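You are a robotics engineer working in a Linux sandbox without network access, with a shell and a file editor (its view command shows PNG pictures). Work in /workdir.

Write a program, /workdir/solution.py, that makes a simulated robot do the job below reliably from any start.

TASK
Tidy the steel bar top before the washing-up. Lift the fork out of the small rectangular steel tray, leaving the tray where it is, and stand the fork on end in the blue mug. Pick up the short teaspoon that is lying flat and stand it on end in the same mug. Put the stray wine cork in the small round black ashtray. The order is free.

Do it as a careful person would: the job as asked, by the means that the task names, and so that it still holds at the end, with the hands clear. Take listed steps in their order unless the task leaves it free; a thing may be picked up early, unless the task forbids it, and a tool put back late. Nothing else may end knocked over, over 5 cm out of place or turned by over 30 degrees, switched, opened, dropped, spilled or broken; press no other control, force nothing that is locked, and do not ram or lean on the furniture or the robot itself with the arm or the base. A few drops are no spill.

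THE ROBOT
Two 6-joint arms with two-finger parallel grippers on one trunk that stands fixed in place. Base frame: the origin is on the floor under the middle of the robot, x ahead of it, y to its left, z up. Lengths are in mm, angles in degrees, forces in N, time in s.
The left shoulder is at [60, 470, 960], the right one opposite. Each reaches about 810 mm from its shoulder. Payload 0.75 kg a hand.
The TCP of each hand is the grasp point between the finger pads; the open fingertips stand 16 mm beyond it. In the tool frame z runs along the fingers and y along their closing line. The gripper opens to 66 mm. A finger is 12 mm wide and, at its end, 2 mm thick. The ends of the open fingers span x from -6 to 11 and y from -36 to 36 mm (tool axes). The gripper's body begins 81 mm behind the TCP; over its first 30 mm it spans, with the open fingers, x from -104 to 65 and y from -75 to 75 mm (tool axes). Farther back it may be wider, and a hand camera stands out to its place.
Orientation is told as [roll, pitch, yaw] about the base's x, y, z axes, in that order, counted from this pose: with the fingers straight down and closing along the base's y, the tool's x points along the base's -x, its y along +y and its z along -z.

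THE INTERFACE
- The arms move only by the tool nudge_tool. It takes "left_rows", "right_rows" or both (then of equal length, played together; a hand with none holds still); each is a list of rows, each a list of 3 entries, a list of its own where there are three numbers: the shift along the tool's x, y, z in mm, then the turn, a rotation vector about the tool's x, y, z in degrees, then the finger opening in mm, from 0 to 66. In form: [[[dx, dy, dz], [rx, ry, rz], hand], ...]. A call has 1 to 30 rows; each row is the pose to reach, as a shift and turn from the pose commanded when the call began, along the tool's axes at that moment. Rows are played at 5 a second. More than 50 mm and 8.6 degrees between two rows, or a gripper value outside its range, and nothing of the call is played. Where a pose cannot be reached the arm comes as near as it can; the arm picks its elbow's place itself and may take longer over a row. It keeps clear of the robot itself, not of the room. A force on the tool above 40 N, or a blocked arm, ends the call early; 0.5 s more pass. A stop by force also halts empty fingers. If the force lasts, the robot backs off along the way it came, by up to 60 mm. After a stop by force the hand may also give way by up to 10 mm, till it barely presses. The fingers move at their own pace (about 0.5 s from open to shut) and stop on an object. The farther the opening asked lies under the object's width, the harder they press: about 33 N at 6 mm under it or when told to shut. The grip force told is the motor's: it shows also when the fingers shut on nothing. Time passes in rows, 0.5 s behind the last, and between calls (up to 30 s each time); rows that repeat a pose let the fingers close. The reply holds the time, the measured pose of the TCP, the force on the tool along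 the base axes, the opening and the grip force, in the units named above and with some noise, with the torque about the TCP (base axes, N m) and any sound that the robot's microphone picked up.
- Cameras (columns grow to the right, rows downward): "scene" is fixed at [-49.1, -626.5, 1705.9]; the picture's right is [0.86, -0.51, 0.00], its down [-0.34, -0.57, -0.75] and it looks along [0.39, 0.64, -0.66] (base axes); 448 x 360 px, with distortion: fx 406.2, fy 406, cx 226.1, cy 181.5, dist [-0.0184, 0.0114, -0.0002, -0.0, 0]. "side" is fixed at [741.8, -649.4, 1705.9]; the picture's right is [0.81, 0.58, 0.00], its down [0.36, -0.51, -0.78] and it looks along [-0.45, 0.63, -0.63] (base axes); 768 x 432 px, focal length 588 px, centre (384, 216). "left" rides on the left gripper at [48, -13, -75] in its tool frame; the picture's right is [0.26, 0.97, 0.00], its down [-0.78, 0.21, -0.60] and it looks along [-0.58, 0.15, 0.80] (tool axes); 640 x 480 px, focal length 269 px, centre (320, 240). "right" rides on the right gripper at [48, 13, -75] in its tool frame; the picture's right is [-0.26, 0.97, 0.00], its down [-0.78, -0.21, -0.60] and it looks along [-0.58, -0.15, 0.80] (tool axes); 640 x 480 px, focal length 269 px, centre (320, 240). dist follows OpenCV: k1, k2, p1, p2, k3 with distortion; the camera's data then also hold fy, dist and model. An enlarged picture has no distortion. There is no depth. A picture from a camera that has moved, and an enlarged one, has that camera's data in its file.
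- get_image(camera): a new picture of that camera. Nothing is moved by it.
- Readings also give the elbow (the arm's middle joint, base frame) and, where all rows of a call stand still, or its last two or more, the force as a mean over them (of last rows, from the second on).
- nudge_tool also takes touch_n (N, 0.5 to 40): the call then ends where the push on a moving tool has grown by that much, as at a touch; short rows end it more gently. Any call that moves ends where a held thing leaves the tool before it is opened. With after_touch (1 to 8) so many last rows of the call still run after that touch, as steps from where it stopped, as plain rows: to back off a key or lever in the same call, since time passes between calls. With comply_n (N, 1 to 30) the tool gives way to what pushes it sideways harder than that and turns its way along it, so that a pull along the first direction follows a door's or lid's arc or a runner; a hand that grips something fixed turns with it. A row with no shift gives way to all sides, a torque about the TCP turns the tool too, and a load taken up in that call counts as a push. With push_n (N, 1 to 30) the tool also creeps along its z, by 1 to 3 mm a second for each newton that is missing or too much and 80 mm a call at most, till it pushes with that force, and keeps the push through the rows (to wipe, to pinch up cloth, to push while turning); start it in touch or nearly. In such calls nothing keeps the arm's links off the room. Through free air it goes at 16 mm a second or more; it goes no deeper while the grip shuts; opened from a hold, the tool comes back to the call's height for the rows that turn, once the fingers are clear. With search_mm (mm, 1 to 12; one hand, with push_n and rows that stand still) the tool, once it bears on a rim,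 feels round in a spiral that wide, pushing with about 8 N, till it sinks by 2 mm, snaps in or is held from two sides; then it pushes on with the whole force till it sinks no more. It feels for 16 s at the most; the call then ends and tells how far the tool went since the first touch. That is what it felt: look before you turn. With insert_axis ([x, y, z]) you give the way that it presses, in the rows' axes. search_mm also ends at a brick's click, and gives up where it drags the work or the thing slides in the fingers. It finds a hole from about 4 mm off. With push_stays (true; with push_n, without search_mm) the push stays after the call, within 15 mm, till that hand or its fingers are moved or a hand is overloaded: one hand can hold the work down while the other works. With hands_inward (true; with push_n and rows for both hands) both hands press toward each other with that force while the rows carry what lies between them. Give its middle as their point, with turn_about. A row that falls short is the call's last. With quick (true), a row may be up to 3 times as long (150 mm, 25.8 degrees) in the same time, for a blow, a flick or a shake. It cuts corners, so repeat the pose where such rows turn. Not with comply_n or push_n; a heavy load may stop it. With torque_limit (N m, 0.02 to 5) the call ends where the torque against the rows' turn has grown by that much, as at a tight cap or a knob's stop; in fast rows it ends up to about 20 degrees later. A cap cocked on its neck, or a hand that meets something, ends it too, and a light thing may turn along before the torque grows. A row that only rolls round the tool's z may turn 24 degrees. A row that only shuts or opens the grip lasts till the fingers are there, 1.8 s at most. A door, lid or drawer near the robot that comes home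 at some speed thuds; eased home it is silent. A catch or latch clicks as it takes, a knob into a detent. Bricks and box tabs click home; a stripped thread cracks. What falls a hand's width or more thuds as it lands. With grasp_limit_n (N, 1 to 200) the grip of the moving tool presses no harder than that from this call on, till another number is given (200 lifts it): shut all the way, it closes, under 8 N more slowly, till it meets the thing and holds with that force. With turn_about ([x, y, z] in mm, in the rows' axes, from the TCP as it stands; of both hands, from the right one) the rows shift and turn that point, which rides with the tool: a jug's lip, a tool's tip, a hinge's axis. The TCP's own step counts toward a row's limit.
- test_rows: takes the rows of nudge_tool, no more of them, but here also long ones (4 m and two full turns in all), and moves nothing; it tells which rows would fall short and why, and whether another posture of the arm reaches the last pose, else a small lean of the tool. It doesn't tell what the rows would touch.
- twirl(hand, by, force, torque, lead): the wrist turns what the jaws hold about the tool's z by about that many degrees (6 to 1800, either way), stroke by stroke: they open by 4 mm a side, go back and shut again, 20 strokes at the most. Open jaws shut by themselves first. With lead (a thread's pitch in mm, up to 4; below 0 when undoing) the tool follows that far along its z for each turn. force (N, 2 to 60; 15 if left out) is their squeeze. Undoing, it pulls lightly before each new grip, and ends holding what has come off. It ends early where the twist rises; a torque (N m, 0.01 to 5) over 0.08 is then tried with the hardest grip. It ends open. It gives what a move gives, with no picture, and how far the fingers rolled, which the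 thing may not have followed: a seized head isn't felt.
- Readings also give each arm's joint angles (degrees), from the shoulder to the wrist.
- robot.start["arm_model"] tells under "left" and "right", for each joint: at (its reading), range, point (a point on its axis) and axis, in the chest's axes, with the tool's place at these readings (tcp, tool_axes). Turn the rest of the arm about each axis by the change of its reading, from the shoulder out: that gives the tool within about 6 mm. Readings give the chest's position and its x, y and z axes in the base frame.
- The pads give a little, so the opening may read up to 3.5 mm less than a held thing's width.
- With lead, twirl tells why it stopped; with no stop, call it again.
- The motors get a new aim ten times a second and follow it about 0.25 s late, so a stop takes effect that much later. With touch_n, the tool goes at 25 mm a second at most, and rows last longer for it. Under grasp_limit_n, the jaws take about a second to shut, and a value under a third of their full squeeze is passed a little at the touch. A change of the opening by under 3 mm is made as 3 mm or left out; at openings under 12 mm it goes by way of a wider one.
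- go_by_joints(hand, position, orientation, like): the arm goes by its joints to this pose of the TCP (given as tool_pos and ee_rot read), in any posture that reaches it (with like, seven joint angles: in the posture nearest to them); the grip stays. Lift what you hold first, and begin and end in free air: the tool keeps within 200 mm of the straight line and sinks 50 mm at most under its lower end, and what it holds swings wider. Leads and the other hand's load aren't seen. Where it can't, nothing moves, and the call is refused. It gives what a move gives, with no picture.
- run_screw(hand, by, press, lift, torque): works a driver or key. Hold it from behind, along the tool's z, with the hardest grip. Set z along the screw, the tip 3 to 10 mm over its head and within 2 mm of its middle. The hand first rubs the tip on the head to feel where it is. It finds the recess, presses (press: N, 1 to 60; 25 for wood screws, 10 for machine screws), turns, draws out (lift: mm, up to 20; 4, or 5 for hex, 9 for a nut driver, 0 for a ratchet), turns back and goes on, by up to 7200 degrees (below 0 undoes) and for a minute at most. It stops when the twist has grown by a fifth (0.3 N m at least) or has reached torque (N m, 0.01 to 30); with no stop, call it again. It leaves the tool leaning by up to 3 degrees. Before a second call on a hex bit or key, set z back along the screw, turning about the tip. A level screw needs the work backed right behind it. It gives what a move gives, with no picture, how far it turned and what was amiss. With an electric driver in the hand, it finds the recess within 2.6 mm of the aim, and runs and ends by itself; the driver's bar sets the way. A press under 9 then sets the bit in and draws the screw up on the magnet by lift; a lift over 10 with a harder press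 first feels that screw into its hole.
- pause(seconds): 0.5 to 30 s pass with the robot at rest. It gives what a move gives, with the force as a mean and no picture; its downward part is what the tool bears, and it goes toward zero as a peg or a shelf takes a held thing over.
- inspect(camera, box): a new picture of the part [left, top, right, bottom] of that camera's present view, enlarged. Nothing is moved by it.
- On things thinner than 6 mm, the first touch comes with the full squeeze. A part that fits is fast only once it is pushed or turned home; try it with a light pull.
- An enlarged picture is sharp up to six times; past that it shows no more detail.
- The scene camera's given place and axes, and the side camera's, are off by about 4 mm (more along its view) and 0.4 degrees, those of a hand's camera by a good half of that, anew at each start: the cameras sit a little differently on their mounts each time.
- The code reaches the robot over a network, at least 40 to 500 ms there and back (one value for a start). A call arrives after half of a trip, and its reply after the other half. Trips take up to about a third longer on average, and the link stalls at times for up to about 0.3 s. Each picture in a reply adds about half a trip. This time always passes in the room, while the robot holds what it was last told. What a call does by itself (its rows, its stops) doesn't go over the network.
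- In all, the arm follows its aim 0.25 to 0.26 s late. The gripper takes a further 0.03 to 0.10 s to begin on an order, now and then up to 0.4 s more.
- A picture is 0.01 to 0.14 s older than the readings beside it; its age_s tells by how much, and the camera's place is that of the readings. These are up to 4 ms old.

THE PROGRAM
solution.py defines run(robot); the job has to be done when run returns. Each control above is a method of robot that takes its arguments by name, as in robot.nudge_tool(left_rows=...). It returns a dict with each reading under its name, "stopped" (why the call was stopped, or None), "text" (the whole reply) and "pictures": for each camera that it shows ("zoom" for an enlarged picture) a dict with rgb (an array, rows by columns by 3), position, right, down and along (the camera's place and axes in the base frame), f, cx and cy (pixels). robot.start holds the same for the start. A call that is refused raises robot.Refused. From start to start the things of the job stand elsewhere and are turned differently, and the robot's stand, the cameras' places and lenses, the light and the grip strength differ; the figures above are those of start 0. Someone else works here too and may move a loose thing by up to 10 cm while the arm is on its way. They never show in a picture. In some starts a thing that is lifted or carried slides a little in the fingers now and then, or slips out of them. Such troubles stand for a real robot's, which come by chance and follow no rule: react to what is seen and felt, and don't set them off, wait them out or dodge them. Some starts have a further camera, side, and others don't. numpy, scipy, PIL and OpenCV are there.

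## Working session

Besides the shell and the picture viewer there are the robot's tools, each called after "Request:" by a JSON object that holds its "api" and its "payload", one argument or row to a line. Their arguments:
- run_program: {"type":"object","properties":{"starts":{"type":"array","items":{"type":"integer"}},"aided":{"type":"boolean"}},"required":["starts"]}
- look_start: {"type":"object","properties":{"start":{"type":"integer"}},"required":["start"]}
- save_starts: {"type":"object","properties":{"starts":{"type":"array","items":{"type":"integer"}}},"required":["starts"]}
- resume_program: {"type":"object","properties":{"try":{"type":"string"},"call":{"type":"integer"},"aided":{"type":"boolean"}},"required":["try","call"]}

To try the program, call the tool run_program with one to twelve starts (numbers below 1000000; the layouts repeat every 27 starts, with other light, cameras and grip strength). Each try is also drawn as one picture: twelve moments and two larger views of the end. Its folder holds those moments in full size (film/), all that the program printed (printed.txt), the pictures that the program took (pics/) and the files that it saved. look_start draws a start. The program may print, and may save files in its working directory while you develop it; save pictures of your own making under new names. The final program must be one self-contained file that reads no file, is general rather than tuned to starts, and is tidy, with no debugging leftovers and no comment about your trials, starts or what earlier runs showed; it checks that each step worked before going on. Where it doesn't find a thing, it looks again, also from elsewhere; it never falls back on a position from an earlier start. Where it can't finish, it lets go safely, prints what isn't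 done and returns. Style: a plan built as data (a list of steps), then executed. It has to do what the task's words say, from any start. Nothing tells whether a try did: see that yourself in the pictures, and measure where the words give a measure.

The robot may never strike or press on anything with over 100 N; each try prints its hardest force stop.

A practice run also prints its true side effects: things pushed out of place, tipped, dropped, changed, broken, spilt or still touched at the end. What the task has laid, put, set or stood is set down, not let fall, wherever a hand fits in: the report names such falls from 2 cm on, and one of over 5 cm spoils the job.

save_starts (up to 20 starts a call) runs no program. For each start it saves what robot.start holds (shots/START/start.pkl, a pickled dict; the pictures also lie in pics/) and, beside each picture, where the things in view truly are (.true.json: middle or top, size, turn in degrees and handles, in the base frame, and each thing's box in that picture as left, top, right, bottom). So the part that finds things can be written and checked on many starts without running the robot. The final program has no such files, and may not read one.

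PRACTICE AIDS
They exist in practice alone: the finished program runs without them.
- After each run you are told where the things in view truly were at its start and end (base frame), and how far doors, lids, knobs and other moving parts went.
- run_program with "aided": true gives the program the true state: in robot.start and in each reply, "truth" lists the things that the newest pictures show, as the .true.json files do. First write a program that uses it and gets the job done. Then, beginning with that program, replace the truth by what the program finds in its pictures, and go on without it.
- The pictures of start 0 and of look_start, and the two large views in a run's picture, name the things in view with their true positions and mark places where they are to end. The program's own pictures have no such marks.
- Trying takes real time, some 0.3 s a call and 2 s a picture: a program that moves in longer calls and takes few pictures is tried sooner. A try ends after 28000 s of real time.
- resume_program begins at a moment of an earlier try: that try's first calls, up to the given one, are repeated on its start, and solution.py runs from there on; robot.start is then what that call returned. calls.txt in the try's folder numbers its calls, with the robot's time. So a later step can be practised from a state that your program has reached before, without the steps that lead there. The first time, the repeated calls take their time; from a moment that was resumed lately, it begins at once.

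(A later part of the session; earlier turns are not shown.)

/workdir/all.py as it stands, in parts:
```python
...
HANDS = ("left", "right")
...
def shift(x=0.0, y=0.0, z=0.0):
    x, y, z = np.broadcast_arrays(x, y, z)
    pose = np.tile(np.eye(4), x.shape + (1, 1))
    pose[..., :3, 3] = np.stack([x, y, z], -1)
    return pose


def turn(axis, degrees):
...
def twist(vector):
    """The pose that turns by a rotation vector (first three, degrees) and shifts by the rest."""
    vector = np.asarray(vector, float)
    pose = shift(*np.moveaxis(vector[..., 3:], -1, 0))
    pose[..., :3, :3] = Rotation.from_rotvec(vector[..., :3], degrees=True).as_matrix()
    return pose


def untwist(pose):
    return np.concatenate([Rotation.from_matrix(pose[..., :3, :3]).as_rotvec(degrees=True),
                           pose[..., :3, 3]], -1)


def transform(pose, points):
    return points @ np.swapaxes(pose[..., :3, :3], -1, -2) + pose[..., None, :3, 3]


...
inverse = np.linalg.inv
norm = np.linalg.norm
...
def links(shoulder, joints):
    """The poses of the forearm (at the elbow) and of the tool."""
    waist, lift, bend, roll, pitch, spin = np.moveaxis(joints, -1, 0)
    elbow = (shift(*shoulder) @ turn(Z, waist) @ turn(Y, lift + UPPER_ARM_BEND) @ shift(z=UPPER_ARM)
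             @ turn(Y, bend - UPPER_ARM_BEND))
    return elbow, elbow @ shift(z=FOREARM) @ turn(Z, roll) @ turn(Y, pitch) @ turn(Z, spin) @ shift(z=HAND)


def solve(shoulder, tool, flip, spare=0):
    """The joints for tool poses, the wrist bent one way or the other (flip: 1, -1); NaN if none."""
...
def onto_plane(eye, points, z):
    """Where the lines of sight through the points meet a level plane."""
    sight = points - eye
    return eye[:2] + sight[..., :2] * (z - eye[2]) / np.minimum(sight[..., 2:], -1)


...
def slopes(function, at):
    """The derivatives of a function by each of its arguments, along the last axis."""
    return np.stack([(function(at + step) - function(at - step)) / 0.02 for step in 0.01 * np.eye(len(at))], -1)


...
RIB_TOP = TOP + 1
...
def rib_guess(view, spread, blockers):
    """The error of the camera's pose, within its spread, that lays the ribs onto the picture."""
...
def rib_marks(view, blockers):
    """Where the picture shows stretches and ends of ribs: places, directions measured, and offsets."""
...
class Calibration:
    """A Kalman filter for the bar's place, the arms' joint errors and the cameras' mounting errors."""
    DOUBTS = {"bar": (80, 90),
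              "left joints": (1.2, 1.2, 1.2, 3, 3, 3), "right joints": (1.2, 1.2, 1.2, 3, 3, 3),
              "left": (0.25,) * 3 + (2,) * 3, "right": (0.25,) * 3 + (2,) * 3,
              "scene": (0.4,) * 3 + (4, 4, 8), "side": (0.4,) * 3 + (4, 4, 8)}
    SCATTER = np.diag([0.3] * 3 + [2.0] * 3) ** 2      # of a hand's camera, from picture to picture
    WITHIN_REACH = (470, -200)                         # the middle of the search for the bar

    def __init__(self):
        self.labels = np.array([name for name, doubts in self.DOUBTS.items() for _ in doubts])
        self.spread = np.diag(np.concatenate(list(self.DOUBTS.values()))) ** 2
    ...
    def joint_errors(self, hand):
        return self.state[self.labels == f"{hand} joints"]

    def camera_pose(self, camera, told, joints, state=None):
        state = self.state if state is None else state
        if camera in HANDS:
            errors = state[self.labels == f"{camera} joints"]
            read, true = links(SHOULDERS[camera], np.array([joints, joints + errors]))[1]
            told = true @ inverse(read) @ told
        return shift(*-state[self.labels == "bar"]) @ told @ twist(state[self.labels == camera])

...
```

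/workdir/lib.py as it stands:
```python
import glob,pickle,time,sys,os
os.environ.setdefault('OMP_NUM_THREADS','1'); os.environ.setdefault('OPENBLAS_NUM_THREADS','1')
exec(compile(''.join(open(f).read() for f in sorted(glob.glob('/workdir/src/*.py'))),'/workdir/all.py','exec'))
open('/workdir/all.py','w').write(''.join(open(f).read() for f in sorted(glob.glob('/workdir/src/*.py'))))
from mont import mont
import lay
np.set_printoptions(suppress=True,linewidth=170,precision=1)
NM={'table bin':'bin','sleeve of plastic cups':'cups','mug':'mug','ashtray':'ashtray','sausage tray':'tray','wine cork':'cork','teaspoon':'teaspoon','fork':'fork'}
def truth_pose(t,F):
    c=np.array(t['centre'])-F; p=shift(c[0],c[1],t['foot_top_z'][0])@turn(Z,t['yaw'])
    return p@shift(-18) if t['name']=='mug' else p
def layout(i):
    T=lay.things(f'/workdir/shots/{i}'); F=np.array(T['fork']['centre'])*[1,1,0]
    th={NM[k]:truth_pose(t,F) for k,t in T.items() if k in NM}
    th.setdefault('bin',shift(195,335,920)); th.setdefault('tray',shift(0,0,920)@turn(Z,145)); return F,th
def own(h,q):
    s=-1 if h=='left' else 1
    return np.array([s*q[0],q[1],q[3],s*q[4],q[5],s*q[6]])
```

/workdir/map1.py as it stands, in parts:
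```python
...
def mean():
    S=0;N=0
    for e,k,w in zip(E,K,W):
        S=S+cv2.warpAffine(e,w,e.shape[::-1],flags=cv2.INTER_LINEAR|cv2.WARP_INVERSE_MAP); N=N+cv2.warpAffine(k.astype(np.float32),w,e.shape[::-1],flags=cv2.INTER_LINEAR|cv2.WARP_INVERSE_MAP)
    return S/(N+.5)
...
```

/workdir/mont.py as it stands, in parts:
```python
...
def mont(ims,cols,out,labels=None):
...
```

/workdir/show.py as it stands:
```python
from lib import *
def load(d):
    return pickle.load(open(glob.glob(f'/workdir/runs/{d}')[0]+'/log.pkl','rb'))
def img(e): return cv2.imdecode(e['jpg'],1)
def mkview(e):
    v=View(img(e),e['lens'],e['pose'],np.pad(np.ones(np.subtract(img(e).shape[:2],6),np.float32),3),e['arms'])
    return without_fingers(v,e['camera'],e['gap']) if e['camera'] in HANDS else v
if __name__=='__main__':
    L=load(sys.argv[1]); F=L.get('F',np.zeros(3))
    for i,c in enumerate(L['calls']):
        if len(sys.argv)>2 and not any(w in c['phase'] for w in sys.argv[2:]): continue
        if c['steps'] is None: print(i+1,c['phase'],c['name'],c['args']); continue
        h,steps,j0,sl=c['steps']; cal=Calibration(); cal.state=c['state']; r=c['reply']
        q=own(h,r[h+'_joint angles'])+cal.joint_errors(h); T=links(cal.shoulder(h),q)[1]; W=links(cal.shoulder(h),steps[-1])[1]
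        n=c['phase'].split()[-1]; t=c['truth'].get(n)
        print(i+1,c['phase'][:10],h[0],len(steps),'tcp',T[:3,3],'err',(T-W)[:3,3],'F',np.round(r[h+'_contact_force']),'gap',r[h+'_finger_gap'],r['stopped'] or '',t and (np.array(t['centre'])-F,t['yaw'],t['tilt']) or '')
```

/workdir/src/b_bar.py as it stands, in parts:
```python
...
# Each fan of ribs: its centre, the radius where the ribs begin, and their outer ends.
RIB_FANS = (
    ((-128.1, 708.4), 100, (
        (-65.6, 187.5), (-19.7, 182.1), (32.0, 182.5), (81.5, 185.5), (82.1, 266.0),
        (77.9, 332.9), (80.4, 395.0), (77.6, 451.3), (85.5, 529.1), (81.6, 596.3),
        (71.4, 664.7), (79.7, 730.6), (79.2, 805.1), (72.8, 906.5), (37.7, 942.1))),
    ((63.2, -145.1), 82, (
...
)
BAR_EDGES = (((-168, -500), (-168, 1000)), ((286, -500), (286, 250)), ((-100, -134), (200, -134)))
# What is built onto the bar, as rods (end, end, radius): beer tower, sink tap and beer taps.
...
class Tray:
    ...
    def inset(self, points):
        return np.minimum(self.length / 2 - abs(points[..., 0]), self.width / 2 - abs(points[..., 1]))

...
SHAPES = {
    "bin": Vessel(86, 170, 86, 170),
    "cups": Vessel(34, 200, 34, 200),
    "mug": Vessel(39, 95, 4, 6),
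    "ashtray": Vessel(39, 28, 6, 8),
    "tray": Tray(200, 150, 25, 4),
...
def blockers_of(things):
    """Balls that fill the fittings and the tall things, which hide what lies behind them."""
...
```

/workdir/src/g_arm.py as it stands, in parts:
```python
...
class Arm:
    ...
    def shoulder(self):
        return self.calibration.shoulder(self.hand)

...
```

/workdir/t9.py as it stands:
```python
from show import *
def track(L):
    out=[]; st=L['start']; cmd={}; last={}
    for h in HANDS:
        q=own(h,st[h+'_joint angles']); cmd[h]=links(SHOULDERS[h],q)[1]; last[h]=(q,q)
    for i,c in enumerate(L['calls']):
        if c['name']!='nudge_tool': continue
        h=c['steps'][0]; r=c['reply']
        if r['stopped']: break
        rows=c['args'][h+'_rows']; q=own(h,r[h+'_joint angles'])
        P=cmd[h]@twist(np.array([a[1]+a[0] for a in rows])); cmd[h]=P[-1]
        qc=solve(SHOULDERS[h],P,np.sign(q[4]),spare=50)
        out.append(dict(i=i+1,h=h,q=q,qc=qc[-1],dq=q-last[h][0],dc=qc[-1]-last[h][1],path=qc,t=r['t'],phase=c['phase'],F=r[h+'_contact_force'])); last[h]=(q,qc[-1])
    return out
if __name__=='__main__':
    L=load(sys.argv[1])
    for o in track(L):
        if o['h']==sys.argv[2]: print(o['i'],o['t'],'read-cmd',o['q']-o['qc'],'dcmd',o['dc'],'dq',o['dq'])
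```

Request:
{"api": "run_program", "payload": {
  "starts": [1,2,3,4,5,6,7,8],
  "aided": true
}}

```text
start 1: the program ran to its end; ended at 206 s after 102 calls; force stops 0; side effects: none; picture: runs/008_start1/film.png
truly, at the start (base frame, mm): fork middle [520.0, -130.0, 935.0], turned 178.0 degrees; mug middle [635.0, 57.0, 968.0], turned 6.0 degrees; teaspoon middle [473.0, 60.0, 927.0], turned 14.0 degrees; wine cork middle [513.0, 135.0, 931.0], turned 87.0 degrees; ashtray middle [412.0, 231.0, 934.0], turned 125.0 degrees; cherry beer tap middle [570.0, 325.0, 1275.0], turned to -0.0 degrees (shut 0.0, open 50.0); dark beer tap middle [570.0, 435.0, 1275.0], turned to 0.0 degrees (shut 0.0, open 50.0); sleeve of plastic cups middle [625.0, 350.0, 1020.0], turned 0.0 degrees; sink spout middle [702.0, -502.0, 1035.0], turned to -26.0 degrees (shut -42.0, open 42.0)
truly, at the end (base frame, mm): fork middle [639.0, 72.0, 1009.0], turned -137.0 degrees; mug middle [635.0, 57.0, 968.0], turned 6.0 degrees; teaspoon middle [623.0, 44.0, 985.0], turned 158.0 degrees; wine cork middle [410.0, 230.0, 939.0], turned 30.0 degrees; ashtray middle [412.0, 231.0, 934.0], turned 125.0 degrees; dark beer tap middle [570.0, 435.0, 1275.0], turned to 0.0 degrees (shut 0.0, open 50.0); cherry beer tap middle [570.0, 325.0, 1275.0], turned to -0.0 degrees (shut 0.0, open 50.0); white beer tap middle [570.0, 635.0, 1275.0], turned to -0.0 degrees (shut 0.0, open 50.0); sleeve of plastic cups middle [625.0, 350.0, 1020.0], turned 0.0 degrees; sink spout middle [702.0, -502.0, 1035.0], turned to -26.0 degrees (shut -42.0, open 42.0)
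truly, parts that move: cherry beer tap turns from 0 (shut) to 50 (open) degrees: -0 at the start, -0 to -0 on the way, -0 at the end; dark beer tap turns from 0 (shut) to 50 (open) degrees: 0 at the start, 0 to 0 on the way, 0 at the end; sink spout turns from -42 (shut) to 42 (open) degrees: -26 at the start, -26 to -26 on the way, -26 at the end; hot tap turns from 0 (shut) to 180 (open) degrees: 0 at the start, 0 to 0 on the way, 0 at the end; spray bottle trigger turns from 0 (shut) to 20 (open) degrees: -0 at the start, -0 to -0 on the way, -0 at the end; white beer tap turns from 0 (shut) to 50 (open) degrees: -0 at the start, -0 to -0 on the way, -0 at the end
cpu 18 calls 102

start 2: the program ran to its end; ended at 221 s after 108 calls; force stops 0; side effects: none; picture: runs/008_start2/film.png
truly, at the start (base frame, mm): fork middle [420.0, -230.0, 935.0], turned 178.0 degrees; mug middle [537.0, -60.0, 968.0], turned 0.0 degrees; teaspoon middle [396.0, -75.0, 927.0], turned 5.0 degrees; wine cork middle [326.0, -11.0, 931.0], turned -156.0 degrees; ashtray middle [435.0, 129.0, 934.0], turned 60.0 degrees; white beer tap middle [470.0, 535.0, 1275.0], turned to -0.0 degrees (shut 0.0, open 50.0); dark beer tap middle [470.0, 335.0, 1275.0], turned to 0.0 degrees (shut 0.0, open 50.0); sausage tray middle [420.0, -230.0, 932.0], turned 145.0 degrees; cherry beer tap middle [470.0, 225.0, 1275.0], turned to -0.0 degrees (shut 0.0, open 50.0); sleeve of plastic cups middle [525.0, 250.0, 1020.0], turned 0.0 degrees; spray bottle middle [635.0, 285.0, 1039.0], turned -70.0 degrees
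truly, at the end (base frame, mm): fork middle [546.0, -59.0, 1007.0], turned -175.0 degrees; mug middle [537.0, -60.0, 968.0], turned 0.0 degrees; teaspoon middle [545.0, -51.0, 993.0], turned -140.0 degrees; wine cork middle [436.0, 125.0, 939.0], turned -150.0 degrees; ashtray middle [435.0, 129.0, 934.0], turned 60.0 degrees; white beer tap middle [470.0, 535.0, 1275.0], turned to -0.0 degrees (shut 0.0, open 50.0); dark beer tap middle [470.0, 335.0, 1275.0], turned to 0.0 degrees (shut 0.0, open 50.0); cherry beer tap middle [470.0, 225.0, 1275.0], turned to -0.0 degrees (shut 0.0, open 50.0); sleeve of plastic cups middle [525.0, 250.0, 1020.0], turned 0.0 degrees; sink spout middle [602.0, -602.0, 1035.0], turned to -26.0 degrees (shut -42.0, open 42.0); sausage tray middle [420.0, -230.0, 932.0], turned 145.0 degrees; spray bottle middle [635.0, 285.0, 1039.0], turned -70.0 degrees
truly, parts that move: white beer tap turns from 0 (shut) to 50 (open) degrees: -0 at the start, -0 to -0 on the way, -0 at the end; dark beer tap turns from 0 (shut) to 50 (open) degrees: 0 at the start, 0 to 0 on the way, 0 at the end; cherry beer tap turns from 0 (shut) to 50 (open) degrees: -0 at the start, -0 to -0 on the way, -0 at the end; spray bottle trigger turns from 0 (shut) to 20 (open) degrees: -0 at the start, -0 to -0 on the way, -0 at the end; sink spout turns from -42 (shut) to 42 (open) degrees: -26 at the start, -26 to -26 on the way, -26 at the end; hot tap turns from 0 (shut) to 180 (open) degrees: 0 at the start, 0 to 0 on the way, 0 at the end
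cpu 21 calls 108

start 3: the program ran to its end; ended at 121 s after 53 calls; force stops 2, the hardest at 40 N; side effects: none; picture: runs/008_start3/film.png
truly, at the start (base frame, mm): fork middle [470.0, -180.0, 935.0], turned 178.0 degrees; mug middle [570.0, -1.0, 968.0], turned -9.0 degrees; teaspoon middle [383.0, -16.0, 928.0], turned -165.0 degrees; wine cork middle [345.0, 116.0, 931.0], turned 94.0 degrees; ashtray middle [399.0, 328.0, 934.0], turned 53.0 degrees; dark beer tap middle [520.0, 385.0, 1275.0], turned to 0.0 degrees (shut 0.0, open 50.0); white beer tap middle [520.0, 585.0, 1275.0], turned to -0.0 degrees (shut 0.0, open 50.0); cherry beer tap middle [520.0, 275.0, 1275.0], turned to -0.0 degrees (shut 0.0, open 50.0); sleeve of plastic cups middle [575.0, 300.0, 1020.0], turned 0.0 degrees; sink spout middle [652.0, -552.0, 1035.0], turned to -26.0 degrees (shut -42.0, open 42.0); spray bottle trigger middle [675.0, 363.0, 1113.0], turned to -0.0 degrees (shut 0.0, open 20.0); sausage tray middle [470.0, -180.0, 932.0], turned 145.0 degrees; spray bottle middle [685.0, 335.0, 1039.0], turned -70.0 degrees
truly, at the end (base frame, mm): fork middle [470.0, -180.0, 935.0], turned 178.0 degrees; mug middle [570.0, -1.0, 968.0], turned -9.0 degrees; teaspoon middle [383.0, -16.0, 928.0], turned -165.0 degrees; wine cork middle [391.0, 330.0, 939.0], turned 133.0 degrees; ashtray middle [397.0, 328.0, 934.0], turned 54.0 degrees; dark beer tap middle [520.0, 385.0, 1275.0], turned to 0.0 degrees (shut 0.0, open 50.0); white beer tap middle [520.0, 585.0, 1275.0], turned to -0.0 degrees (shut 0.0, open 50.0); cherry beer tap middle [520.0, 275.0, 1275.0], turned to -0.0 degrees (shut 0.0, open 50.0); sleeve of plastic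 cups middle [575.0, 300.0, 1020.0], turned 0.0 degrees; sink spout middle [652.0, -552.0, 1035.0], turned to -26.0 degrees (shut -42.0, open 42.0); sausage tray middle [470.0, -180.0, 932.0], turned 145.0 degrees; spray bottle middle [685.0, 335.0, 1039.0], turned -70.0 degrees
truly, parts that move: dark beer tap turns from 0 (shut) to 50 (open) degrees: 0 at the start, 0 to 0 on the way, 0 at the end; white beer tap turns from 0 (shut) to 50 (open) degrees: -0 at the start, -0 to -0 on the way, -0 at the end; cherry beer tap turns from 0 (shut) to 50 (open) degrees: -0 at the start, -0 to -0 on the way, -0 at the end; sink spout turns from -42 (shut) to 42 (open) degrees: -26 at the start, -26 to -26 on the way, -26 at the end; spray bottle trigger turns from 0 (shut) to 20 (open) degrees: -0 at the start, -0 to -0 on the way, -0 at the end; hot tap turns from 0 (shut) to 180 (open) degrees: 0 at the start, 0 to 0 on the way, 0 at the end
teaspoon the right arm stopped: stopped in row 3 (right hand): the force on the tool passed its limit at 40 N (the readings are from after the stop); the commanded pose is now the measured one
fork the right arm stopped: stopped in row 9 (right hand): the force on the tool passed its limit at 40 N (the readings are from after the stop); the commanded pose is now the measured one
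the right arm cannot go straight there
cpu 15 calls 53

start 4: the program ran to its end; ended at 224 s after 103 calls; force stops 0; side effects: none; picture: runs/008_start4/film.png
truly, at the start (base frame, mm): fork middle [420.0, -230.0, 935.0], turned 178.0 degrees; mug middle [537.0, -60.0, 968.0], turned 0.0 degrees; teaspoon middle [381.0, -33.0, 927.0], turned -36.0 degrees; wine cork middle [483.0, 122.0, 931.0], turned 155.0 degrees; ashtray middle [318.0, 191.0, 934.0], turned -102.0 degrees; white beer tap middle [470.0, 535.0, 1275.0], turned to -0.0 degrees (shut 0.0, open 50.0); dark beer tap middle [470.0, 335.0, 1275.0], turned to 0.0 degrees (shut 0.0, open 50.0); amber beer tap middle [470.0, 690.0, 1275.0], turned to 0.0 degrees (shut 0.0, open 50.0); cherry beer tap middle [470.0, 225.0, 1275.0], turned to -0.0 degrees (shut 0.0, open 50.0); sleeve of plastic cups middle [525.0, 250.0, 1020.0], turned 0.0 degrees; sink spout middle [602.0, -602.0, 1035.0], turned to -26.0 degrees (shut -42.0, open 42.0); sausage tray middle [420.0, -230.0, 932.0], turned 145.0 degrees; spray bottle trigger middle [625.0, 313.0, 1113.0], turned to -0.0 degrees (shut 0.0, open 20.0); spray bottle middle [635.0, 285.0, 1039.0], turned -70.0 degrees; blonde beer tap middle [470.0, 840.0, 1275.0], turned to -0.0 degrees (shut 0.0, open 50.0); hot tap middle [679.0, -581.0, 967.0], turned to 0.0 degrees (shut 0.0, open 180.0)
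truly, at the end (base frame, mm): fork middle [546.0, -53.0, 1010.0], turned -179.0 degrees; mug middle [537.0, -60.0, 968.0], turned 0.0 degrees; teaspoon middle [539.0, -74.0, 991.0], turned 153.0 degrees; wine cork middle [309.0, 192.0, 939.0], turned -135.0 degrees; ashtray middle [314.0, 190.0, 934.0], turned -102.0 degrees; white beer tap middle [470.0, 535.0, 1275.0], turned to -0.0 degrees (shut 0.0, open 50.0); dark beer tap middle [470.0, 335.0, 1275.0], turned to 0.0 degrees (shut 0.0, open 50.0); amber beer tap middle [470.0, 690.0, 1275.0], turned to 0.0 degrees (shut 0.0, open 50.0); cherry beer tap middle [470.0, 225.0, 1275.0], turned to -0.0 degrees (shut 0.0, open 50.0); sleeve of plastic cups middle [525.0, 250.0, 1020.0], turned 0.0 degrees; sink spout middle [602.0, -602.0, 1035.0], turned to -26.0 degrees (shut -42.0, open 42.0); sausage tray middle [420.0, -230.0, 932.0], turned 145.0 degrees; blonde beer tap middle [470.0, 840.0, 1275.0], turned to -0.0 degrees (shut 0.0, open 50.0); spray bottle middle [635.0, 285.0, 1039.0], turned -70.0 degrees
truly, parts that move: white beer tap turns from 0 (shut) to 50 (open) degrees: -0 at the start, -0 to -0 on the way, -0 at the end; dark beer tap turns from 0 (shut) to 50 (open) degrees: 0 at the start, 0 to 0 on the way, 0 at the end; amber beer tap turns from 0 (shut) to 50 (open) degrees: 0 at the start, 0 to 0 on the way, 0 at the end; cherry beer tap turns from 0 (shut) to 50 (open) degrees: -0 at the start, -0 to -0 on the way, -0 at the end; sink spout turns from -42 (shut) to 42 (open) degrees: -26 at the start, -26 to -26 on the way, -26 at the end; spray bottle trigger turns from 0 (shut) to 20 (open) degrees: -0 at the start, -0 to -0 on the way, -0 at the end; blonde beer tap turns from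 0 (shut) to 50 (open) degrees: -0 at the start, -0 to -0 on the way, -0 at the end; hot tap turns from 0 (shut) to 180 (open) degrees: 0 at the start, 0 to 0 on the way, 0 at the end
cpu 21 calls 103

start 5: the program ran to its end; ended at 234 s after 107 calls; force stops 0; side effects: none; picture: runs/008_start5/film.png
truly, at the start (base frame, mm): fork middle [420.0, -230.0, 935.0], turned 178.0 degrees; mug middle [650.0, -60.0, 968.0], turned 79.0 degrees; teaspoon middle [355.0, -19.0, 927.0], turned -41.0 degrees; wine cork middle [462.0, 45.0, 931.0], turned 122.0 degrees; ashtray middle [312.0, 200.0, 934.0], turned -120.0 degrees; white beer tap middle [470.0, 535.0, 1275.0], turned to -0.0 degrees (shut 0.0, open 50.0); dark beer tap middle [470.0, 335.0, 1275.0], turned to 0.0 degrees (shut 0.0, open 50.0); cherry beer tap middle [470.0, 225.0, 1275.0], turned to -0.0 degrees (shut 0.0, open 50.0); sleeve of plastic cups middle [525.0, 250.0, 1020.0], turned 0.0 degrees; sink spout middle [602.0, -602.0, 1035.0], turned to -26.0 degrees (shut -42.0, open 42.0); sausage tray middle [420.0, -230.0, 932.0], turned 145.0 degrees; spray bottle trigger middle [625.0, 313.0, 1113.0], turned to -0.0 degrees (shut 0.0, open 20.0); spray bottle middle [635.0, 285.0, 1039.0], turned -70.0 degrees; hot tap middle [679.0, -581.0, 967.0], turned to 0.0 degrees (shut 0.0, open 180.0)
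truly, at the end (base frame, mm): fork middle [667.0, -76.0, 1011.0], turned -178.0 degrees; mug middle [650.0, -60.0, 968.0], turned 79.0 degrees; teaspoon middle [671.0, -75.0, 991.0], turned -179.0 degrees; wine cork middle [311.0, 200.0, 939.0], turned 30.0 degrees; ashtray middle [312.0, 200.0, 934.0], turned -119.0 degrees; white beer tap middle [470.0, 535.0, 1275.0], turned to -0.0 degrees (shut 0.0, open 50.0); dark beer tap middle [470.0, 335.0, 1275.0], turned to 0.0 degrees (shut 0.0, open 50.0); cherry beer tap middle [470.0, 225.0, 1275.0], turned to -0.0 degrees (shut 0.0, open 50.0); sleeve of plastic cups middle [525.0, 250.0, 1020.0], turned 0.0 degrees; sink spout middle [602.0, -602.0, 1035.0], turned to -26.0 degrees (shut -42.0, open 42.0); sausage tray middle [420.0, -229.0, 932.0], turned 145.0 degrees; spray bottle trigger middle [625.0, 313.0, 1113.0], turned to -0.0 degrees (shut 0.0, open 20.0); spray bottle middle [635.0, 285.0, 1039.0], turned -70.0 degrees
truly, parts that move: white beer tap turns from 0 (shut) to 50 (open) degrees: -0 at the start, -0 to -0 on the way, -0 at the end; dark beer tap turns from 0 (shut) to 50 (open) degrees: 0 at the start, 0 to 0 on the way, 0 at the end; cherry beer tap turns from 0 (shut) to 50 (open) degrees: -0 at the start, -0 to -0 on the way, -0 at the end; sink spout turns from -42 (shut) to 42 (open) degrees: -26 at the start, -26 to -26 on the way, -26 at the end; spray bottle trigger turns from 0 (shut) to 20 (open) degrees: -0 at the start, -0 to -0 on the way, -0 at the end; hot tap turns from 0 (shut) to 180 (open) degrees: 0 at the start, 0 to 0 on the way, 0 at the end
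cpu 20 calls 107

start 6: the program ran to its end; ended at 182 s after 84 calls; force stops 0; side effects: none; picture: runs/008_start6/film.png
truly, at the start (base frame, mm): fork middle [470.0, -280.0, 935.0], turned 178.0 degrees; mug middle [667.0, -172.0, 968.0], turned -105.0 degrees; teaspoon middle [447.0, -75.0, 927.0], turned -90.0 degrees; wine cork middle [367.0, -12.0, 931.0], turned 90.0 degrees; ashtray middle [393.0, 151.0, 934.0], turned 152.0 degrees; white beer tap middle [520.0, 485.0, 1275.0], turned to -0.0 degrees (shut 0.0, open 50.0); dark beer tap middle [520.0, 285.0, 1275.0], turned to 0.0 degrees (shut 0.0, open 50.0); sausage tray middle [470.0, -280.0, 932.0], turned 145.0 degrees; cherry beer tap middle [520.0, 175.0, 1275.0], turned to -0.0 degrees (shut 0.0, open 50.0); sleeve of plastic cups middle [575.0, 200.0, 1020.0], turned 0.0 degrees; spray bottle trigger middle [675.0, 263.0, 1113.0], turned to -0.0 degrees (shut 0.0, open 20.0)
truly, at the end (base frame, mm): fork middle [698.0, -162.0, 1008.0], turned 157.0 degrees; mug middle [668.0, -172.0, 968.0], turned -105.0 degrees; teaspoon middle [692.0, -172.0, 992.0], turned 166.0 degrees; wine cork middle [394.0, 156.0, 939.0], turned 59.0 degrees; ashtray middle [393.0, 151.0, 934.0], turned 152.0 degrees; white beer tap middle [520.0, 485.0, 1275.0], turned to -0.0 degrees (shut 0.0, open 50.0); dark beer tap middle [520.0, 285.0, 1275.0], turned to 0.0 degrees (shut 0.0, open 50.0); sausage tray middle [470.0, -277.0, 932.0], turned 146.0 degrees; cherry beer tap middle [520.0, 175.0, 1275.0], turned to -0.0 degrees (shut 0.0, open 50.0); sleeve of plastic cups middle [575.0, 200.0, 1020.0], turned 0.0 degrees; sink spout middle [652.0, -652.0, 1035.0], turned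 to -26.0 degrees (shut -42.0, open 42.0)
truly, parts that move: white beer tap turns from 0 (shut) to 50 (open) degrees: -0 at the start, -0 to -0 on the way, -0 at the end; dark beer tap turns from 0 (shut) to 50 (open) degrees: 0 at the start, 0 to 0 on the way, 0 at the end; cherry beer tap turns from 0 (shut) to 50 (open) degrees: -0 at the start, -0 to -0 on the way, -0 at the end; spray bottle trigger turns from 0 (shut) to 20 (open) degrees: -0 at the start, -0 to -0 on the way, -0 at the end; sink spout turns from -42 (shut) to 42 (open) degrees: -26 at the start, -26 to -26 on the way, -26 at the end; hot tap turns from 0 (shut) to 180 (open) degrees: 0 at the start, 0 to 0 on the way, 0 at the end
teaspoon the left hand finds no place to look from
fork the left hand finds no place to look from
cpu 17 calls 84

start 7: the program ran to its end; ended at 228 s after 103 calls; force stops 0; side effects: none; picture: runs/008_start7/film.png
truly, at the start (base frame, mm): fork middle [470.0, -130.0, 935.0], turned 178.0 degrees; mug middle [587.0, 40.0, 968.0], turned 0.0 degrees; teaspoon middle [444.0, 33.0, 927.0], turned -1.0 degrees; wine cork middle [517.0, 172.0, 931.0], turned -61.0 degrees; ashtray middle [367.0, 380.0, 934.0], turned 166.0 degrees; cherry beer tap middle [520.0, 325.0, 1275.0], turned to -0.0 degrees (shut 0.0, open 50.0); dark beer tap middle [520.0, 435.0, 1275.0], turned to 0.0 degrees (shut 0.0, open 50.0); sleeve of plastic cups middle [575.0, 350.0, 1020.0], turned 0.0 degrees; sink spout middle [652.0, -502.0, 1035.0], turned to -26.0 degrees (shut -42.0, open 42.0); table bin middle [665.0, 205.0, 1005.0], turned 0.0 degrees; sausage tray middle [470.0, -130.0, 932.0], turned 145.0 degrees
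truly, at the end (base frame, mm): fork middle [594.0, 50.0, 1007.0], turned -163.0 degrees; mug middle [587.0, 40.0, 968.0], turned 0.0 degrees; teaspoon middle [595.0, 44.0, 992.0], turned 153.0 degrees; wine cork middle [362.0, 379.0, 939.0], turned 180.0 degrees; ashtray middle [367.0, 379.0, 934.0], turned 166.0 degrees; dark beer tap middle [520.0, 435.0, 1275.0], turned to 0.0 degrees (shut 0.0, open 50.0); cherry beer tap middle [520.0, 325.0, 1275.0], turned to -0.0 degrees (shut 0.0, open 50.0); white beer tap middle [520.0, 635.0, 1275.0], turned to -0.0 degrees (shut 0.0, open 50.0); sleeve of plastic cups middle [575.0, 350.0, 1020.0], turned 0.0 degrees; sink spout middle [652.0, -502.0, 1035.0], turned to -26.0 degrees (shut -42.0, open 42.0); spray bottle trigger middle [675.0, 413.0, 1113.0], turned to -0.0 degrees (shut 0.0, open 20.0); amber beer tap middle [520.0, 790.0, 1275.0], turned to 0.0 degrees (shut 0.0, open 50.0)
truly, parts that move: cherry beer tap turns from 0 (shut) to 50 (open) degrees: -0 at the start, -0 to -0 on the way, -0 at the end; dark beer tap turns from 0 (shut) to 50 (open) degrees: 0 at the start, 0 to 0 on the way, 0 at the end; sink spout turns from -42 (shut) to 42 (open) degrees: -26 at the start, -26 to -26 on the way, -26 at the end; hot tap turns from 0 (shut) to 180 (open) degrees: 0 at the start, 0 to 0 on the way, 0 at the end; spray bottle trigger turns from 0 (shut) to 20 (open) degrees: -0 at the start, -0 to -0 on the way, -0 at the end; white beer tap turns from 0 (shut) to 50 (open) degrees: -0 at the start, -0 to -0 on the way, -0 at the end; amber beer tap turns from 0 (shut) to 50 (open) degrees: 0 at the start, 0 to 0 on the way, 0 at the end
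cpu 19 calls 103

start 8: the program ran to its end; ended at 187 s after 93 calls; force stops 0; side effects: none; picture: runs/008_start8/film.png
truly, at the start (base frame, mm): fork middle [420.0, -130.0, 935.0], turned 178.0 degrees; mug middle [642.0, 37.0, 968.0], turned -53.0 degrees; teaspoon middle [346.0, 55.0, 927.0], turned 177.0 degrees; wine cork middle [393.0, 114.0, 931.0], turned 150.0 degrees; ashtray middle [443.0, 206.0, 934.0], turned 71.0 degrees; cherry beer tap middle [470.0, 325.0, 1275.0], turned to -0.0 degrees (shut 0.0, open 50.0); sink spout middle [602.0, -502.0, 1035.0], turned to -26.0 degrees (shut -42.0, open 42.0); dark beer tap middle [470.0, 435.0, 1275.0], turned to 0.0 degrees (shut 0.0, open 50.0); sleeve of plastic cups middle [525.0, 350.0, 1020.0], turned 0.0 degrees; sausage tray middle [420.0, -130.0, 932.0], turned 145.0 degrees; hot tap middle [679.0, -481.0, 967.0], turned to 0.0 degrees (shut 0.0, open 180.0); table bin middle [615.0, 205.0, 1005.0], turned 0.0 degrees; cold tap middle [679.0, -607.0, 967.0], turned to -0.0 degrees (shut 0.0, open 180.0)
truly, at the end (base frame, mm): fork middle [444.0, -126.0, 944.0], turned 173.0 degrees; mug middle [642.0, 37.0, 968.0], turned -53.0 degrees; teaspoon middle [652.0, 47.0, 990.0], turned 177.0 degrees; wine cork middle [441.0, 202.0, 939.0], turned -136.0 degrees; ashtray middle [443.0, 206.0, 934.0], turned 71.0 degrees; dark beer tap middle [470.0, 435.0, 1275.0], turned to 0.0 degrees (shut 0.0, open 50.0); cherry beer tap middle [470.0, 325.0, 1275.0], turned to -0.0 degrees (shut 0.0, open 50.0); sleeve of plastic cups middle [525.0, 350.0, 1020.0], turned 0.0 degrees; spray bottle trigger middle [625.0, 413.0, 1113.0], turned to -0.0 degrees (shut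 0.0, open 20.0); sink spout middle [602.0, -502.0, 1035.0], turned to -26.0 degrees (shut -42.0, open 42.0); spray bottle middle [635.0, 385.0, 1039.0], turned -70.0 degrees
truly, parts that move: cherry beer tap turns from 0 (shut) to 50 (open) degrees: -0 at the start, -0 to -0 on the way, -0 at the end; sink spout turns from -42 (shut) to 42 (open) degrees: -26 at the start, -26 to -26 on the way, -26 at the end; dark beer tap turns from 0 (shut) to 50 (open) degrees: 0 at the start, 0 to 0 on the way, 0 at the end; hot tap turns from 0 (shut) to 180 (open) degrees: 0 at the start, 0 to 0 on the way, 0 at the end; cold tap turns from 0 (shut) to 180 (open) degrees: -0 at the start, -0 to -0 on the way, -0 at the end; spray bottle trigger turns from 0 (shut) to 20 (open) degrees: -0 at the start, -0 to -0 on the way, -0 at the end
fork the right arm stopped: stopped in row 6 (right hand): the held thing left the tool; the commanded pose is now the measured one
cpu 18 calls 93
```

```bash
cd /workdir && python show.py 008_start3 "pick teasp" "pick fork" | cut -c1-150; python t9.py 008_start3 right | tail -5 | cut -c1-170; python show.py 008_start8 "fork" | cut -c1-220 | tail -9
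cat > t10.py <<'EOF'
from show import *
for d in sorted(glob.glob(f'runs/{sys.argv[1]}')):
    L=load(d[5:]); F=L['F']; out={}
    for i,c in enumerate(L['calls']):
        if c['steps'] is None: continue
        h=c['steps'][0]; ld=c['load'][h]; r=c['reply']
        if not ld or ld[0] not in c['truth'] or r[h+'_finger_gap']>(25 if ld[0]=='cork' else 15): continue
        cal=Calibration(); cal.state=c['state']; T=links(cal.shoulder(h),own(h,r[h+'_joint angles'])+cal.joint_errors(h))[1]
        t=c['truth'][ld[0]]; e=transform(inverse(T@ld[1]),(np.array(t['centre'])-F)[None])[0]-[0,0,t['size'][2]/2 if 0 else {'cork':11,'fork':11,'teaspoon':7}[ld[0]]]
        out.setdefault(ld[0],[]).append(f"{e.round().astype(int).tolist()}".replace(' ',''));g=r[h+'_finger_gap']; out[ld[0]][0]=out[ld[0]][0].split('g')[0]+f'g{g}'
    print(d[5:],' | '.join(k[:4]+' '+' '.join(v[:2]+v[2:][-1:]) for k,v in out.items()))
EOF
python t10.py '008*'
```

```text
40 pick teasp l 25 tcp [-177.3  651.1 1189.5] err [-2.8  0.   2.3] F [  1.  -2. -10.] gap 65.4  (array([-87., 164., 928.]), -165.0, 1)
41 pick teasp r 18 tcp [ -59.4  120.8 1032.3] err [ 2.1  1.  -6.8] F [-22. -22. -11.] gap 66.1  (array([-87., 164., 928.]), -165.0, 1)
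42 pick teaspoon get_image {'camera': 'right'}
43 pick teasp r 14 tcp [-60.  170.5 990.8] err [ 1.1 -0.4 -0.4] F [ 8. 11.  8.] gap 66.1  (array([-87., 164., 928.]), -165.0, 1)
44 pick teaspoon get_image {'camera': 'right'}
45 pick teasp r 6 tcp [-57.6 171.1 952.2] err [-0.5 -0.9 -9.3] F [21. 31.  6.] gap 30.0  (array([-87., 164., 928.]), -165.0, 1)
46 pick teasp r 5 tcp [-57.9 170.7 949.8] err [-4.1 -2.2  6.2] F [-16. -23.  -9.] gap 30.0 stopped in row 3 (right hand): the force on the tool passed
47 pick teasp r 1 tcp [-58.2 170.9 950.3] err [-0.3  0.2  0.5] F [-13. -21.  -7.] gap 30.0  (array([-87., 164., 928.]), -165.0, 1)
48 pick teasp r 8 tcp [-63.6 169.1 998.3] err [ 0.8 -0.9 -1.7] F [-16. -26. -11.] gap 30.0  (array([-87., 164., 928.]), -165.0, 1)
49 pick teasp r 1 tcp [-64.2 169.9 997.8] err [-0.6  0.8 -0.5] F [-10. -17.  -5.] gap 66.1  (array([-87., 164., 928.]), -165.0, 1)
50 pick fork l 5 tcp [-166.4  651.9 1182. ] err [ 5.3 -0.8 -5.1] F [-6.  0. -7.] gap 65.4  (array([  0.,   0., 935.]), 178.0, 0)
51 pick fork r 18 tcp [ -34.3  114.2 1021.5] err [-26.   93.5 -29.8] F [-22. -27. -13.] gap 66.1 stopped in row 9 (right hand): the force on the tool 
52 pick fork r 1 tcp [ -35.3  115.9 1021.6] err [-1.1  1.7  0.1] F [ -7. -10.  -3.] gap 30.0  (array([  0.,   0., 935.]), 178.0, 0)
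53 pick fork r 19 tcp [-175.1 -284.1 1189.1] err [-3.4  3.2  2. ] F [12.  2. 12.] gap 30.0  (array([  0.,   0., 935.]), 178.0, 0)
7 12.7 read-cmd [ 0.1  0.7 -1.2 -0.5  1.2  0.2] dcmd [ 23.2  15.9 -25.6 -15.9 -11.9  21.7] dq [ 23.4  16.6 -26.9 -16.1 -11.1  22. ]
9 17.6 read-cmd [ 0.3  0.7 -0.5  0.1  0.   0.3] dcmd [ -31.   -53.6   44.3  -20.5   23.  -106.7] dq [ -30.8  -53.6   45.   -19.9   21.8 -106.6]
41 95.8 read-cmd [ 0.2  0.3 -0.4 -0.7  0.6  0.3] dcmd [ 43.5  63.1 -47.6  19.3  -8.5  91.5] dq [ 43.4  62.7 -47.5  18.5  -8.   91.5]
43 100.6 read-cmd [-0.1  0.7 -0.9 -0.3  0.7  0.3] dcmd [ 12.2   9.2 -10.5 -24.   -1.5 -52.1] dq [ 11.9   9.6 -11.  -23.6  -1.4 -52.1]
45 103.2 read-cmd [-0.   3.1 -1.6 -0.5  1.1 -0.3] dcmd [ 0.1 -1.9  7.3 -0.2 -5.8  0.9] dq [ 0.1  0.5  6.5 -0.4 -5.4  0.3]
85 pick fork r 1 tcp [ 31.4  -2.1 937.7] err [ 1.7 -0.9  0. ] F [ 6.  5. 14.] gap 7.2  (array([  1.,  -5., 935.]), 175.0, 0)
86 pick fork r 8 tcp [ 27.9  -0.4 984.4] err [-2.8  1.8 -8.3] F [ -2.  -2. -10.] gap 7.2  (array([ -2.,  -4., 981.]), 177.0, 1)
87 pick fork get_image {'camera': 'right'}
88 place fork r 16 tcp [  61.    14.1 1000.8] err [-154.3    7.   -61. ] F [4. 4. 2.] gap 0.0 stopped in row 6 (right hand): the held thing left the tool; the commanded pose is now the measured one (array([ 24.,   4., 94
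89 place fork r 1 tcp [  60.8   14.3 1000.7] err [-0.2  0.3 -0. ] F [6. 4. 3.] gap 30.0  (array([ 24.,   4., 944.]), 173.0, 8)
90 place fork r 7 tcp [  51.6    9.7 1044.4] err [ 0.4 -0.2 -5.2] F [-1. -2. -9.] gap 30.0  (array([ 24.,   4., 944.]), 173.0, 8)
91 place fork r 1 tcp [  51.7    9.7 1045.9] err [0.1 0.1 1.5] F [ 1.  0. -7.] gap 66.1  (array([ 24.,   4., 944.]), 173.0, 8)
92 place fork l 5 tcp [-120.   602.6 1182.2] err [ 4.5  0.6 -5. ] F [-4. -1.  0.] gap 65.7  (array([ 24.,   4., 944.]), 173.0, 8)
93 place fork r 17 tcp [-132.3 -336.3 1195.3] err [-7.8  1.6  8.2] F [ 9.  2. 10.] gap 66.1  (array([ 24.,   4., 944.]), 173.0, 8)
008_start1 cork [1,4,0]g20.2 [-3,0,0] [-2,0,0] | teas [-1,-1,0]g7.0 [1,4,1] [5,2,4] | fork [0,1,-4]g7.7 [6,0,-1] [6,0,2]
008_start2 cork [0,2,-1]g20.4 [1,2,-1] [2,1,-1] | teas [-2,-1,1]g7.0 [0,-5,1] [1,-5,1] | fork [0,1,0]g8.0 [-3,0,4] [-3,0,4]
008_start3 cork [5,7,-8]g20.5 [12,3,-11] [10,5,0]
008_start4 cork [2,4,-4]g20.4 [4,-2,-4] [4,-1,-3] | teas [-1,-3,-2]g7.0 [-1,4,-3] [6,6,3] | fork [0,1,-2]g7.8 [-4,0,8] [-5,-3,9]
008_start5 cork [3,4,-3]g20.4 [-1,-1,-2] [-1,0,-3] | teas [-1,-3,0]g7.5 [0,-1,0] [-1,-2,1] | fork [0,1,0]g7.8 [-3,-2,-1] [-6,-2,2]
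008_start6 cork [4,4,-4]g20.4 [3,0,-4] [5,3,-3] | teas [-1,-5,-1]g6.7 [2,0,0] [-1,3,2] | fork [1,3,-1]g8.1 [-3,1,3]
008_start7 cork [-3,-3,-3]g20.5 [6,3,-4] [6,3,-3] | teas [-1,-3,3]g7.0 [-1,3,0] [1,2,3] | fork [0,3,-6]g7.2 [-1,2,-2] [-1,3,-2]
008_start8 cork [4,1,2]g20.5 [5,-2,3] [4,0,1] | teas [-1,2,0]g6.8 [-7,3,6] [-6,4,6] | fork [0,5,2]g0.0 [10,30,-42]
```

```bash
cd /workdir && cat > t11.py <<'EOF'
from show import *
# per-view marks at the recorded pose, refit per view, stored for the map adjustment
out=[]
for d in sorted(glob.glob('runs/00[68]*')):
    L=load(d[5:]); line=''
    for e in L['views']:
        v=mkview(e); B=blockers_of({k:truth_pose(t,L['F']) for k,t in e['truth'].items() if k in('bin','cups','mug')}|{'bin':shift(195,335,920)})
        fitted=not np.allclose(e['pose'],e['prior'])
        if e['camera'] not in HANDS and not fitted:
            S=np.diag([.3]*3+[4,4,6.])**2; v=replace(v,pose=v.pose@twist(rib_guess(v,S,B)))
        pl,w,o,n=rib_marks(v,B)
        tray=inverse(shift(0,0,920)@turn(Z,145)); k=SHAPES['tray'].inset(transform(tray,pl))<-18 if len(pl) else []
        pl,w,o=pl[k],w[k],o[k]
        rays=transform(inverse(v.pose),pl+o[:,None]*w) if len(pl) else None
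        line+=f" {e['camera'][:2]}{'+' if fitted else '-'}{(abs(o)<1.8).sum()}/{len(o)}/{n}"
        out.append(dict(run=d,n=e['n'],camera=e['camera'],pose=v.pose,told=e['told'],joints=e['joints'],F=L['F'],pl=pl,w=w,rays=rays,fitted=fitted,f=e['lens'][0,0],phase=e['phase']))
    if d[-1] in '38': print(d,line)
pickle.dump(out,open('marks.pkl','wb'))
EOF
python t11.py
```

```text
runs/008_start3  si+116/174/203 si+117/136/167 si+105/122/115 sc+79/94/120 sc+26/39/42 ri+30/36/69 ri+32/40/53 le+90/106/110 le+49/52/59 le+14/15/21 le-3/10/14 le-3/6/17 le+18/20/20 si-35/48/47 sc-15/20/20 le+20/20/21 ri+24/27/46 ri+10/11/14
runs/008_start8  si+106/155/182 si+98/120/144 si+84/97/96 sc+79/89/112 sc+45/55/61 ri+25/32/61 ri+48/56/66 le+52/58/63 le+96/103/131 le+21/26/34 le+12/14/22 le+10/11/20 le+20/22/22 si-31/42/44 sc-0/15/16 le+43/48/60 le+29/37/45 le+22/27/21 le+16/17/24 le-0/0/0 si-17/28/23 sc-2/4/3 ri+56/64/73 le-0/0/0 ri+5/8/34 ri+15/21/34 ri-4/4/9
```

```bash
cd /workdir && cat > ba3.py <<'EOF'
from show import *
M=pickle.load(open('marks.pkl','rb')); M=[m for m in M if len(m['pl'])>=10]
ribs_=[(f,np.array(c),np.array(e)) for f,(c,b,E) in enumerate(RIB_FANS) for e in E]; nm=4+2*len(ribs_)
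runs=sorted({m['run'] for m in M}); cal=Calibration(); ns=len(cal.state)
def grav(q):
    # unit gravity torques at the six joints for a point mass in the hand and one at the forearm
    def pe(q):
        e,t=links(np.zeros(3),q); return (transform(t,np.array([[-3.,0,-130]]))[0,2]*.9+transform(e,np.array([[0,0,170.]]))[0,2]*.7+e[2,3]*.5)/1000*9.8
    return -slopes(pe,q)*57.3
NX=int(os.environ.get('NX',0))
N=nm+len(runs)*ns+6*len(M)+12; rows=[]; prior=np.zeros(N); prior[:nm]=1/8; prior[-12:]=1/2 if NX else 1e3
for k,m in enumerate(M):
    r=runs.index(m['run']); st=np.zeros(ns); st[:2]=m['F'][:2]; cam=m['camera']
    place=lambda s:untwist(inverse(m['pose'])@cal.camera_pose(cam,m['told'],m['joints'],s))
    A=slopes(place,st); d0=place(st); m['A'],m['d0']=A,d0
    def mis(e):
        p=m['pose']@twist(e); return ((onto_plane(p[:3,3],transform(p,m['rays']),RIB_TOP)-m['pl'][:,:2])*m['w'][:,:2]).sum(1)
    Jv=slopes(mis,np.zeros(6)); r0=mis(np.zeros(6))
    Jm=np.zeros((len(r0),nm)); m['rib']=[]
    for i,(p,w) in enumerate(zip(m['pl'][:,:2],m['w'][:,:2])):
        def dist(j):
            f,c,e=ribs_[j]; u=(e-c)/norm(e-c); t=(p-c)@u/norm(e-c); return abs(u[0]*(p-c)[1]-u[1]*(p-c)[0])+(0 if .3<t<1.02 else 99)
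        j=min(range(len(ribs_)),key=dist); f,c,e=ribs_[j]; t=norm(p-c)/norm(e-c); end=abs(w@(e-c)/norm(e-c))>.9
        Jm[i,4+2*j:6+2*j]=-w*(1 if end else t); Jm[i,2*f:2*f+2]=-w*(0 if end else 1-t); m['rib'].append((j,t,end))
    o=nm+len(runs)*ns+6*k
    X=np.zeros((6,12))
    if cam in HANDS:
        g=grav(m['joints']); m['g']=g; Aj=A[:,cal.labels==cam+' joints']; X=np.c_[Aj*g/[1,4,2,.5,.5,.03],Aj*np.tanh(g/[1,.2,.2,.05,.05,.005])]
    m['cols']=np.r_[np.arange(nm),nm+r*ns+np.arange(ns),o+np.arange(6),N-12+np.arange(12)]; m['J']=np.c_[Jm,Jv@A,Jv,Jv@X]; m['r']=r0+Jv@d0; m['o']=o; m['X']=X; m['r0']=r0
    prior[nm+r*ns:nm+(r+1)*ns]=1/np.r_[.3,.3,np.sqrt(np.diag(cal.spread))[2:]]
    prior[o:o+6]=1/(np.array([.3]*3+[2]*3)*(1 if cam in HANDS else .15))
x=np.zeros(N)
for it in range(8):
    H=np.diag(prior**2); b=np.zeros(N)
    for m in M:
        e=m['r']+m['J']@x[m['cols']] if it else m['r0']; m['e']=e
        w=1/(1+(e/1.5)**2)/(1.5**2*2)*(1 if m['camera'] in HANDS or m['f']>700 else .2)
        H[np.ix_(m['cols'],m['cols'])]+=m['J'].T@(m['J']*w[:,None]); b[m['cols']]-=m['J'].T@(w*m['r'])
    x=np.linalg.solve(H,b)
for cs in (HANDS,('scene','side')): print(cs,'median before',np.median(abs(np.concatenate([m['r0'] for m in M if m['camera'] in cs]))).round(2),'after',np.median(abs(np.concatenate([m['e'] for m in M if m['camera'] in cs]))).round(2))
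nu=np.array([x[m['o']:m['o']+6] for m in M if m['camera'] in HANDS]); print('nuisance',nu.std(0).round(2).tolist(),'extra',x[-12:].round(2).tolist())
S=x[nm:nm+len(runs)*ns].reshape(-1,ns)
if not NX: print(x[:4],x[4:nm].reshape(-1,2).round(1).tolist())
for l in ('left joints','right joints','left','right','scene','side'): print(l,'mean',S[:,cal.labels==l].mean(0).round(2).tolist(),'sd',S[:,cal.labels==l].std(0).round(2).tolist())
new=[[np.round(np.array(c)+x[2*f:2*f+2],1).tolist(),b,[]] for f,(c,b,E) in enumerate(RIB_FANS)]
for j,(f,c,e) in enumerate(ribs_): new[f][2].append(np.round(e+x[4+2*j:6+2*j],1).tolist())
pickle.dump(new,open('fans.pkl','wb'))
EOF
python ba3.py; NX=1 python ba3.py
```

```text
('left', 'right') median before 0.5 after 0.57
('scene', 'side') median before 1.0 after 0.63
nuisance [0.08, 0.07, 0.07, 0.47, 0.59, 0.59] extra [0.0, -0.0, 0.0, -0.0, -0.0, -0.0, 0.0, -0.0, 0.0, -0.0, -0.0, -0.0]
[ 0.7 -0.1 -3.4 -1.4] [[-2.1, -0.3], [-2.8, -0.7], [-2.6, -1.7], [-2.3, -1.5], [-1.9, -1.1], [-1.2, -1.7], [-1.1, -1.4], [-1.0, -0.8], [-1.0, -1.5], [-1.4, -2.4], [5.9, -3.4], [1.7, -2.0], [-0.9, -1.5], [1.5, -1.6], [3.8, -0.6], [-2.4, -2.9], [-3.1, -2.0], [-3.2, -2.2], [-2.3, -2.1], [-1.7, -1.1], [-2.0, -0.6], [-2.9, -1.2], [-2.3, 1.2], [-2.6, -1.5], [-2.6, -1.2], [-2.1, -0.7], [-1.9, -0.9], [-2.5, -0.3], [0.0, 0.0], [-3.9, 0.5], [-2.5, 1.1]]
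left joints mean [0.08, -0.52, 0.33, -0.37, -0.98, -0.01] sd [0.33, 0.31, 0.32, 0.47, 0.88, 1.94]
right joints mean [-0.45, -0.23, 0.06, 1.47, -0.36, -0.82] sd [0.75, 0.54, 0.55, 1.94, 1.56, 1.21]
left mean [0.03, -0.04, -0.03, -0.5, -0.44, 0.28] sd [0.08, 0.11, 0.08, 0.77, 1.03, 1.05]
right mean [-0.05, -0.0, -0.01, 0.0, 0.06, -0.04] sd [0.11, 0.05, 0.04, 0.86, 1.52, 0.87]
scene mean [0.07, -0.08, -0.01, -0.66, -0.24, -0.31] sd [0.19, 0.21, 0.16, 1.82, 1.55, 5.69]
side mean [0.15, 0.07, 0.01, 1.06, -0.37, 3.69] sd [0.12, 0.13, 0.08, 1.01, 1.68, 3.18]
('left', 'right') median before 0.5 after 0.57
('scene', 'side') median before 1.0 after 0.64
nuisance [0.08, 0.07, 0.07, 0.46, 0.58, 0.58] extra [0.0, 0.08, -0.08, -0.16, 0.04, -0.03, 0.0, -0.67, 0.61, 0.04, -0.07, -0.05]
left joints mean [0.03, -0.12, 0.1, -0.32, -1.06, -0.06] sd [0.34, 0.31, 0.33, 0.49, 0.91, 1.95]
right joints mean [-0.42, 0.09, -0.08, 1.44, -0.47, -0.78] sd [0.75, 0.53, 0.52, 1.95, 1.56, 1.23]
left mean [0.02, -0.05, -0.03, -0.5, -0.42, 0.22] sd [0.08, 0.11, 0.07, 0.76, 1.01, 1.07]
right mean [-0.06, -0.01, -0.01, -0.03, 0.09, -0.0] sd [0.11, 0.05, 0.04, 0.89, 1.56, 0.87]
scene mean [0.08, -0.08, -0.01, -0.72, -0.27, -0.35] sd [0.19, 0.2, 0.16, 1.76, 1.53, 5.6]
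side mean [0.15, 0.06, 0.02, 0.93, -0.43, 3.58] sd [0.12, 0.13, 0.07, 0.92, 1.66, 3.21]
```

```bash
cd /workdir && cat > setfans.py <<'EOF'
import pickle,textwrap
new=pickle.load(open('fans.pkl','rb')); s=open('src/b_bar.py').read()
a=s.index('RIB_FANS = ('); b=s.index('BAR_EDGES'); t='RIB_FANS = (\n'
for c,r,E in new:
    E=[tuple(e) for e in E]; t+=f'    ({tuple(c)}, {r}, (\n'+',\n'.join('        '+', '.join(map(str,E[i:i+5])) for i in range(0,len(E),5))+')),\n'
open('src/b_bar.py','w').write(s[:a]+t+')\n'+s[b:])
EOF
python setfans.py; cat > sv.py <<'EOF'
from show import *
L=load(sys.argv[1]); ids=eval(sys.argv[2]); sc=float(sys.argv[3]) if len(sys.argv)>3 else .75
V=[L['views'][i] for i in ids if i<len(L['views'])]
mont([cv2.resize(img(e)[...,::-1],None,fx=sc*640/img(e).shape[1],fy=sc*640/img(e).shape[1],interpolation=cv2.INTER_AREA) for e in V],4,'v/a.png',[f"{e['n']} {e['camera']} {e['phase']}" for e in V])
EOF
python sv.py 008_start4 "range(6,32)" 0.72
```

```text
(no output)
```

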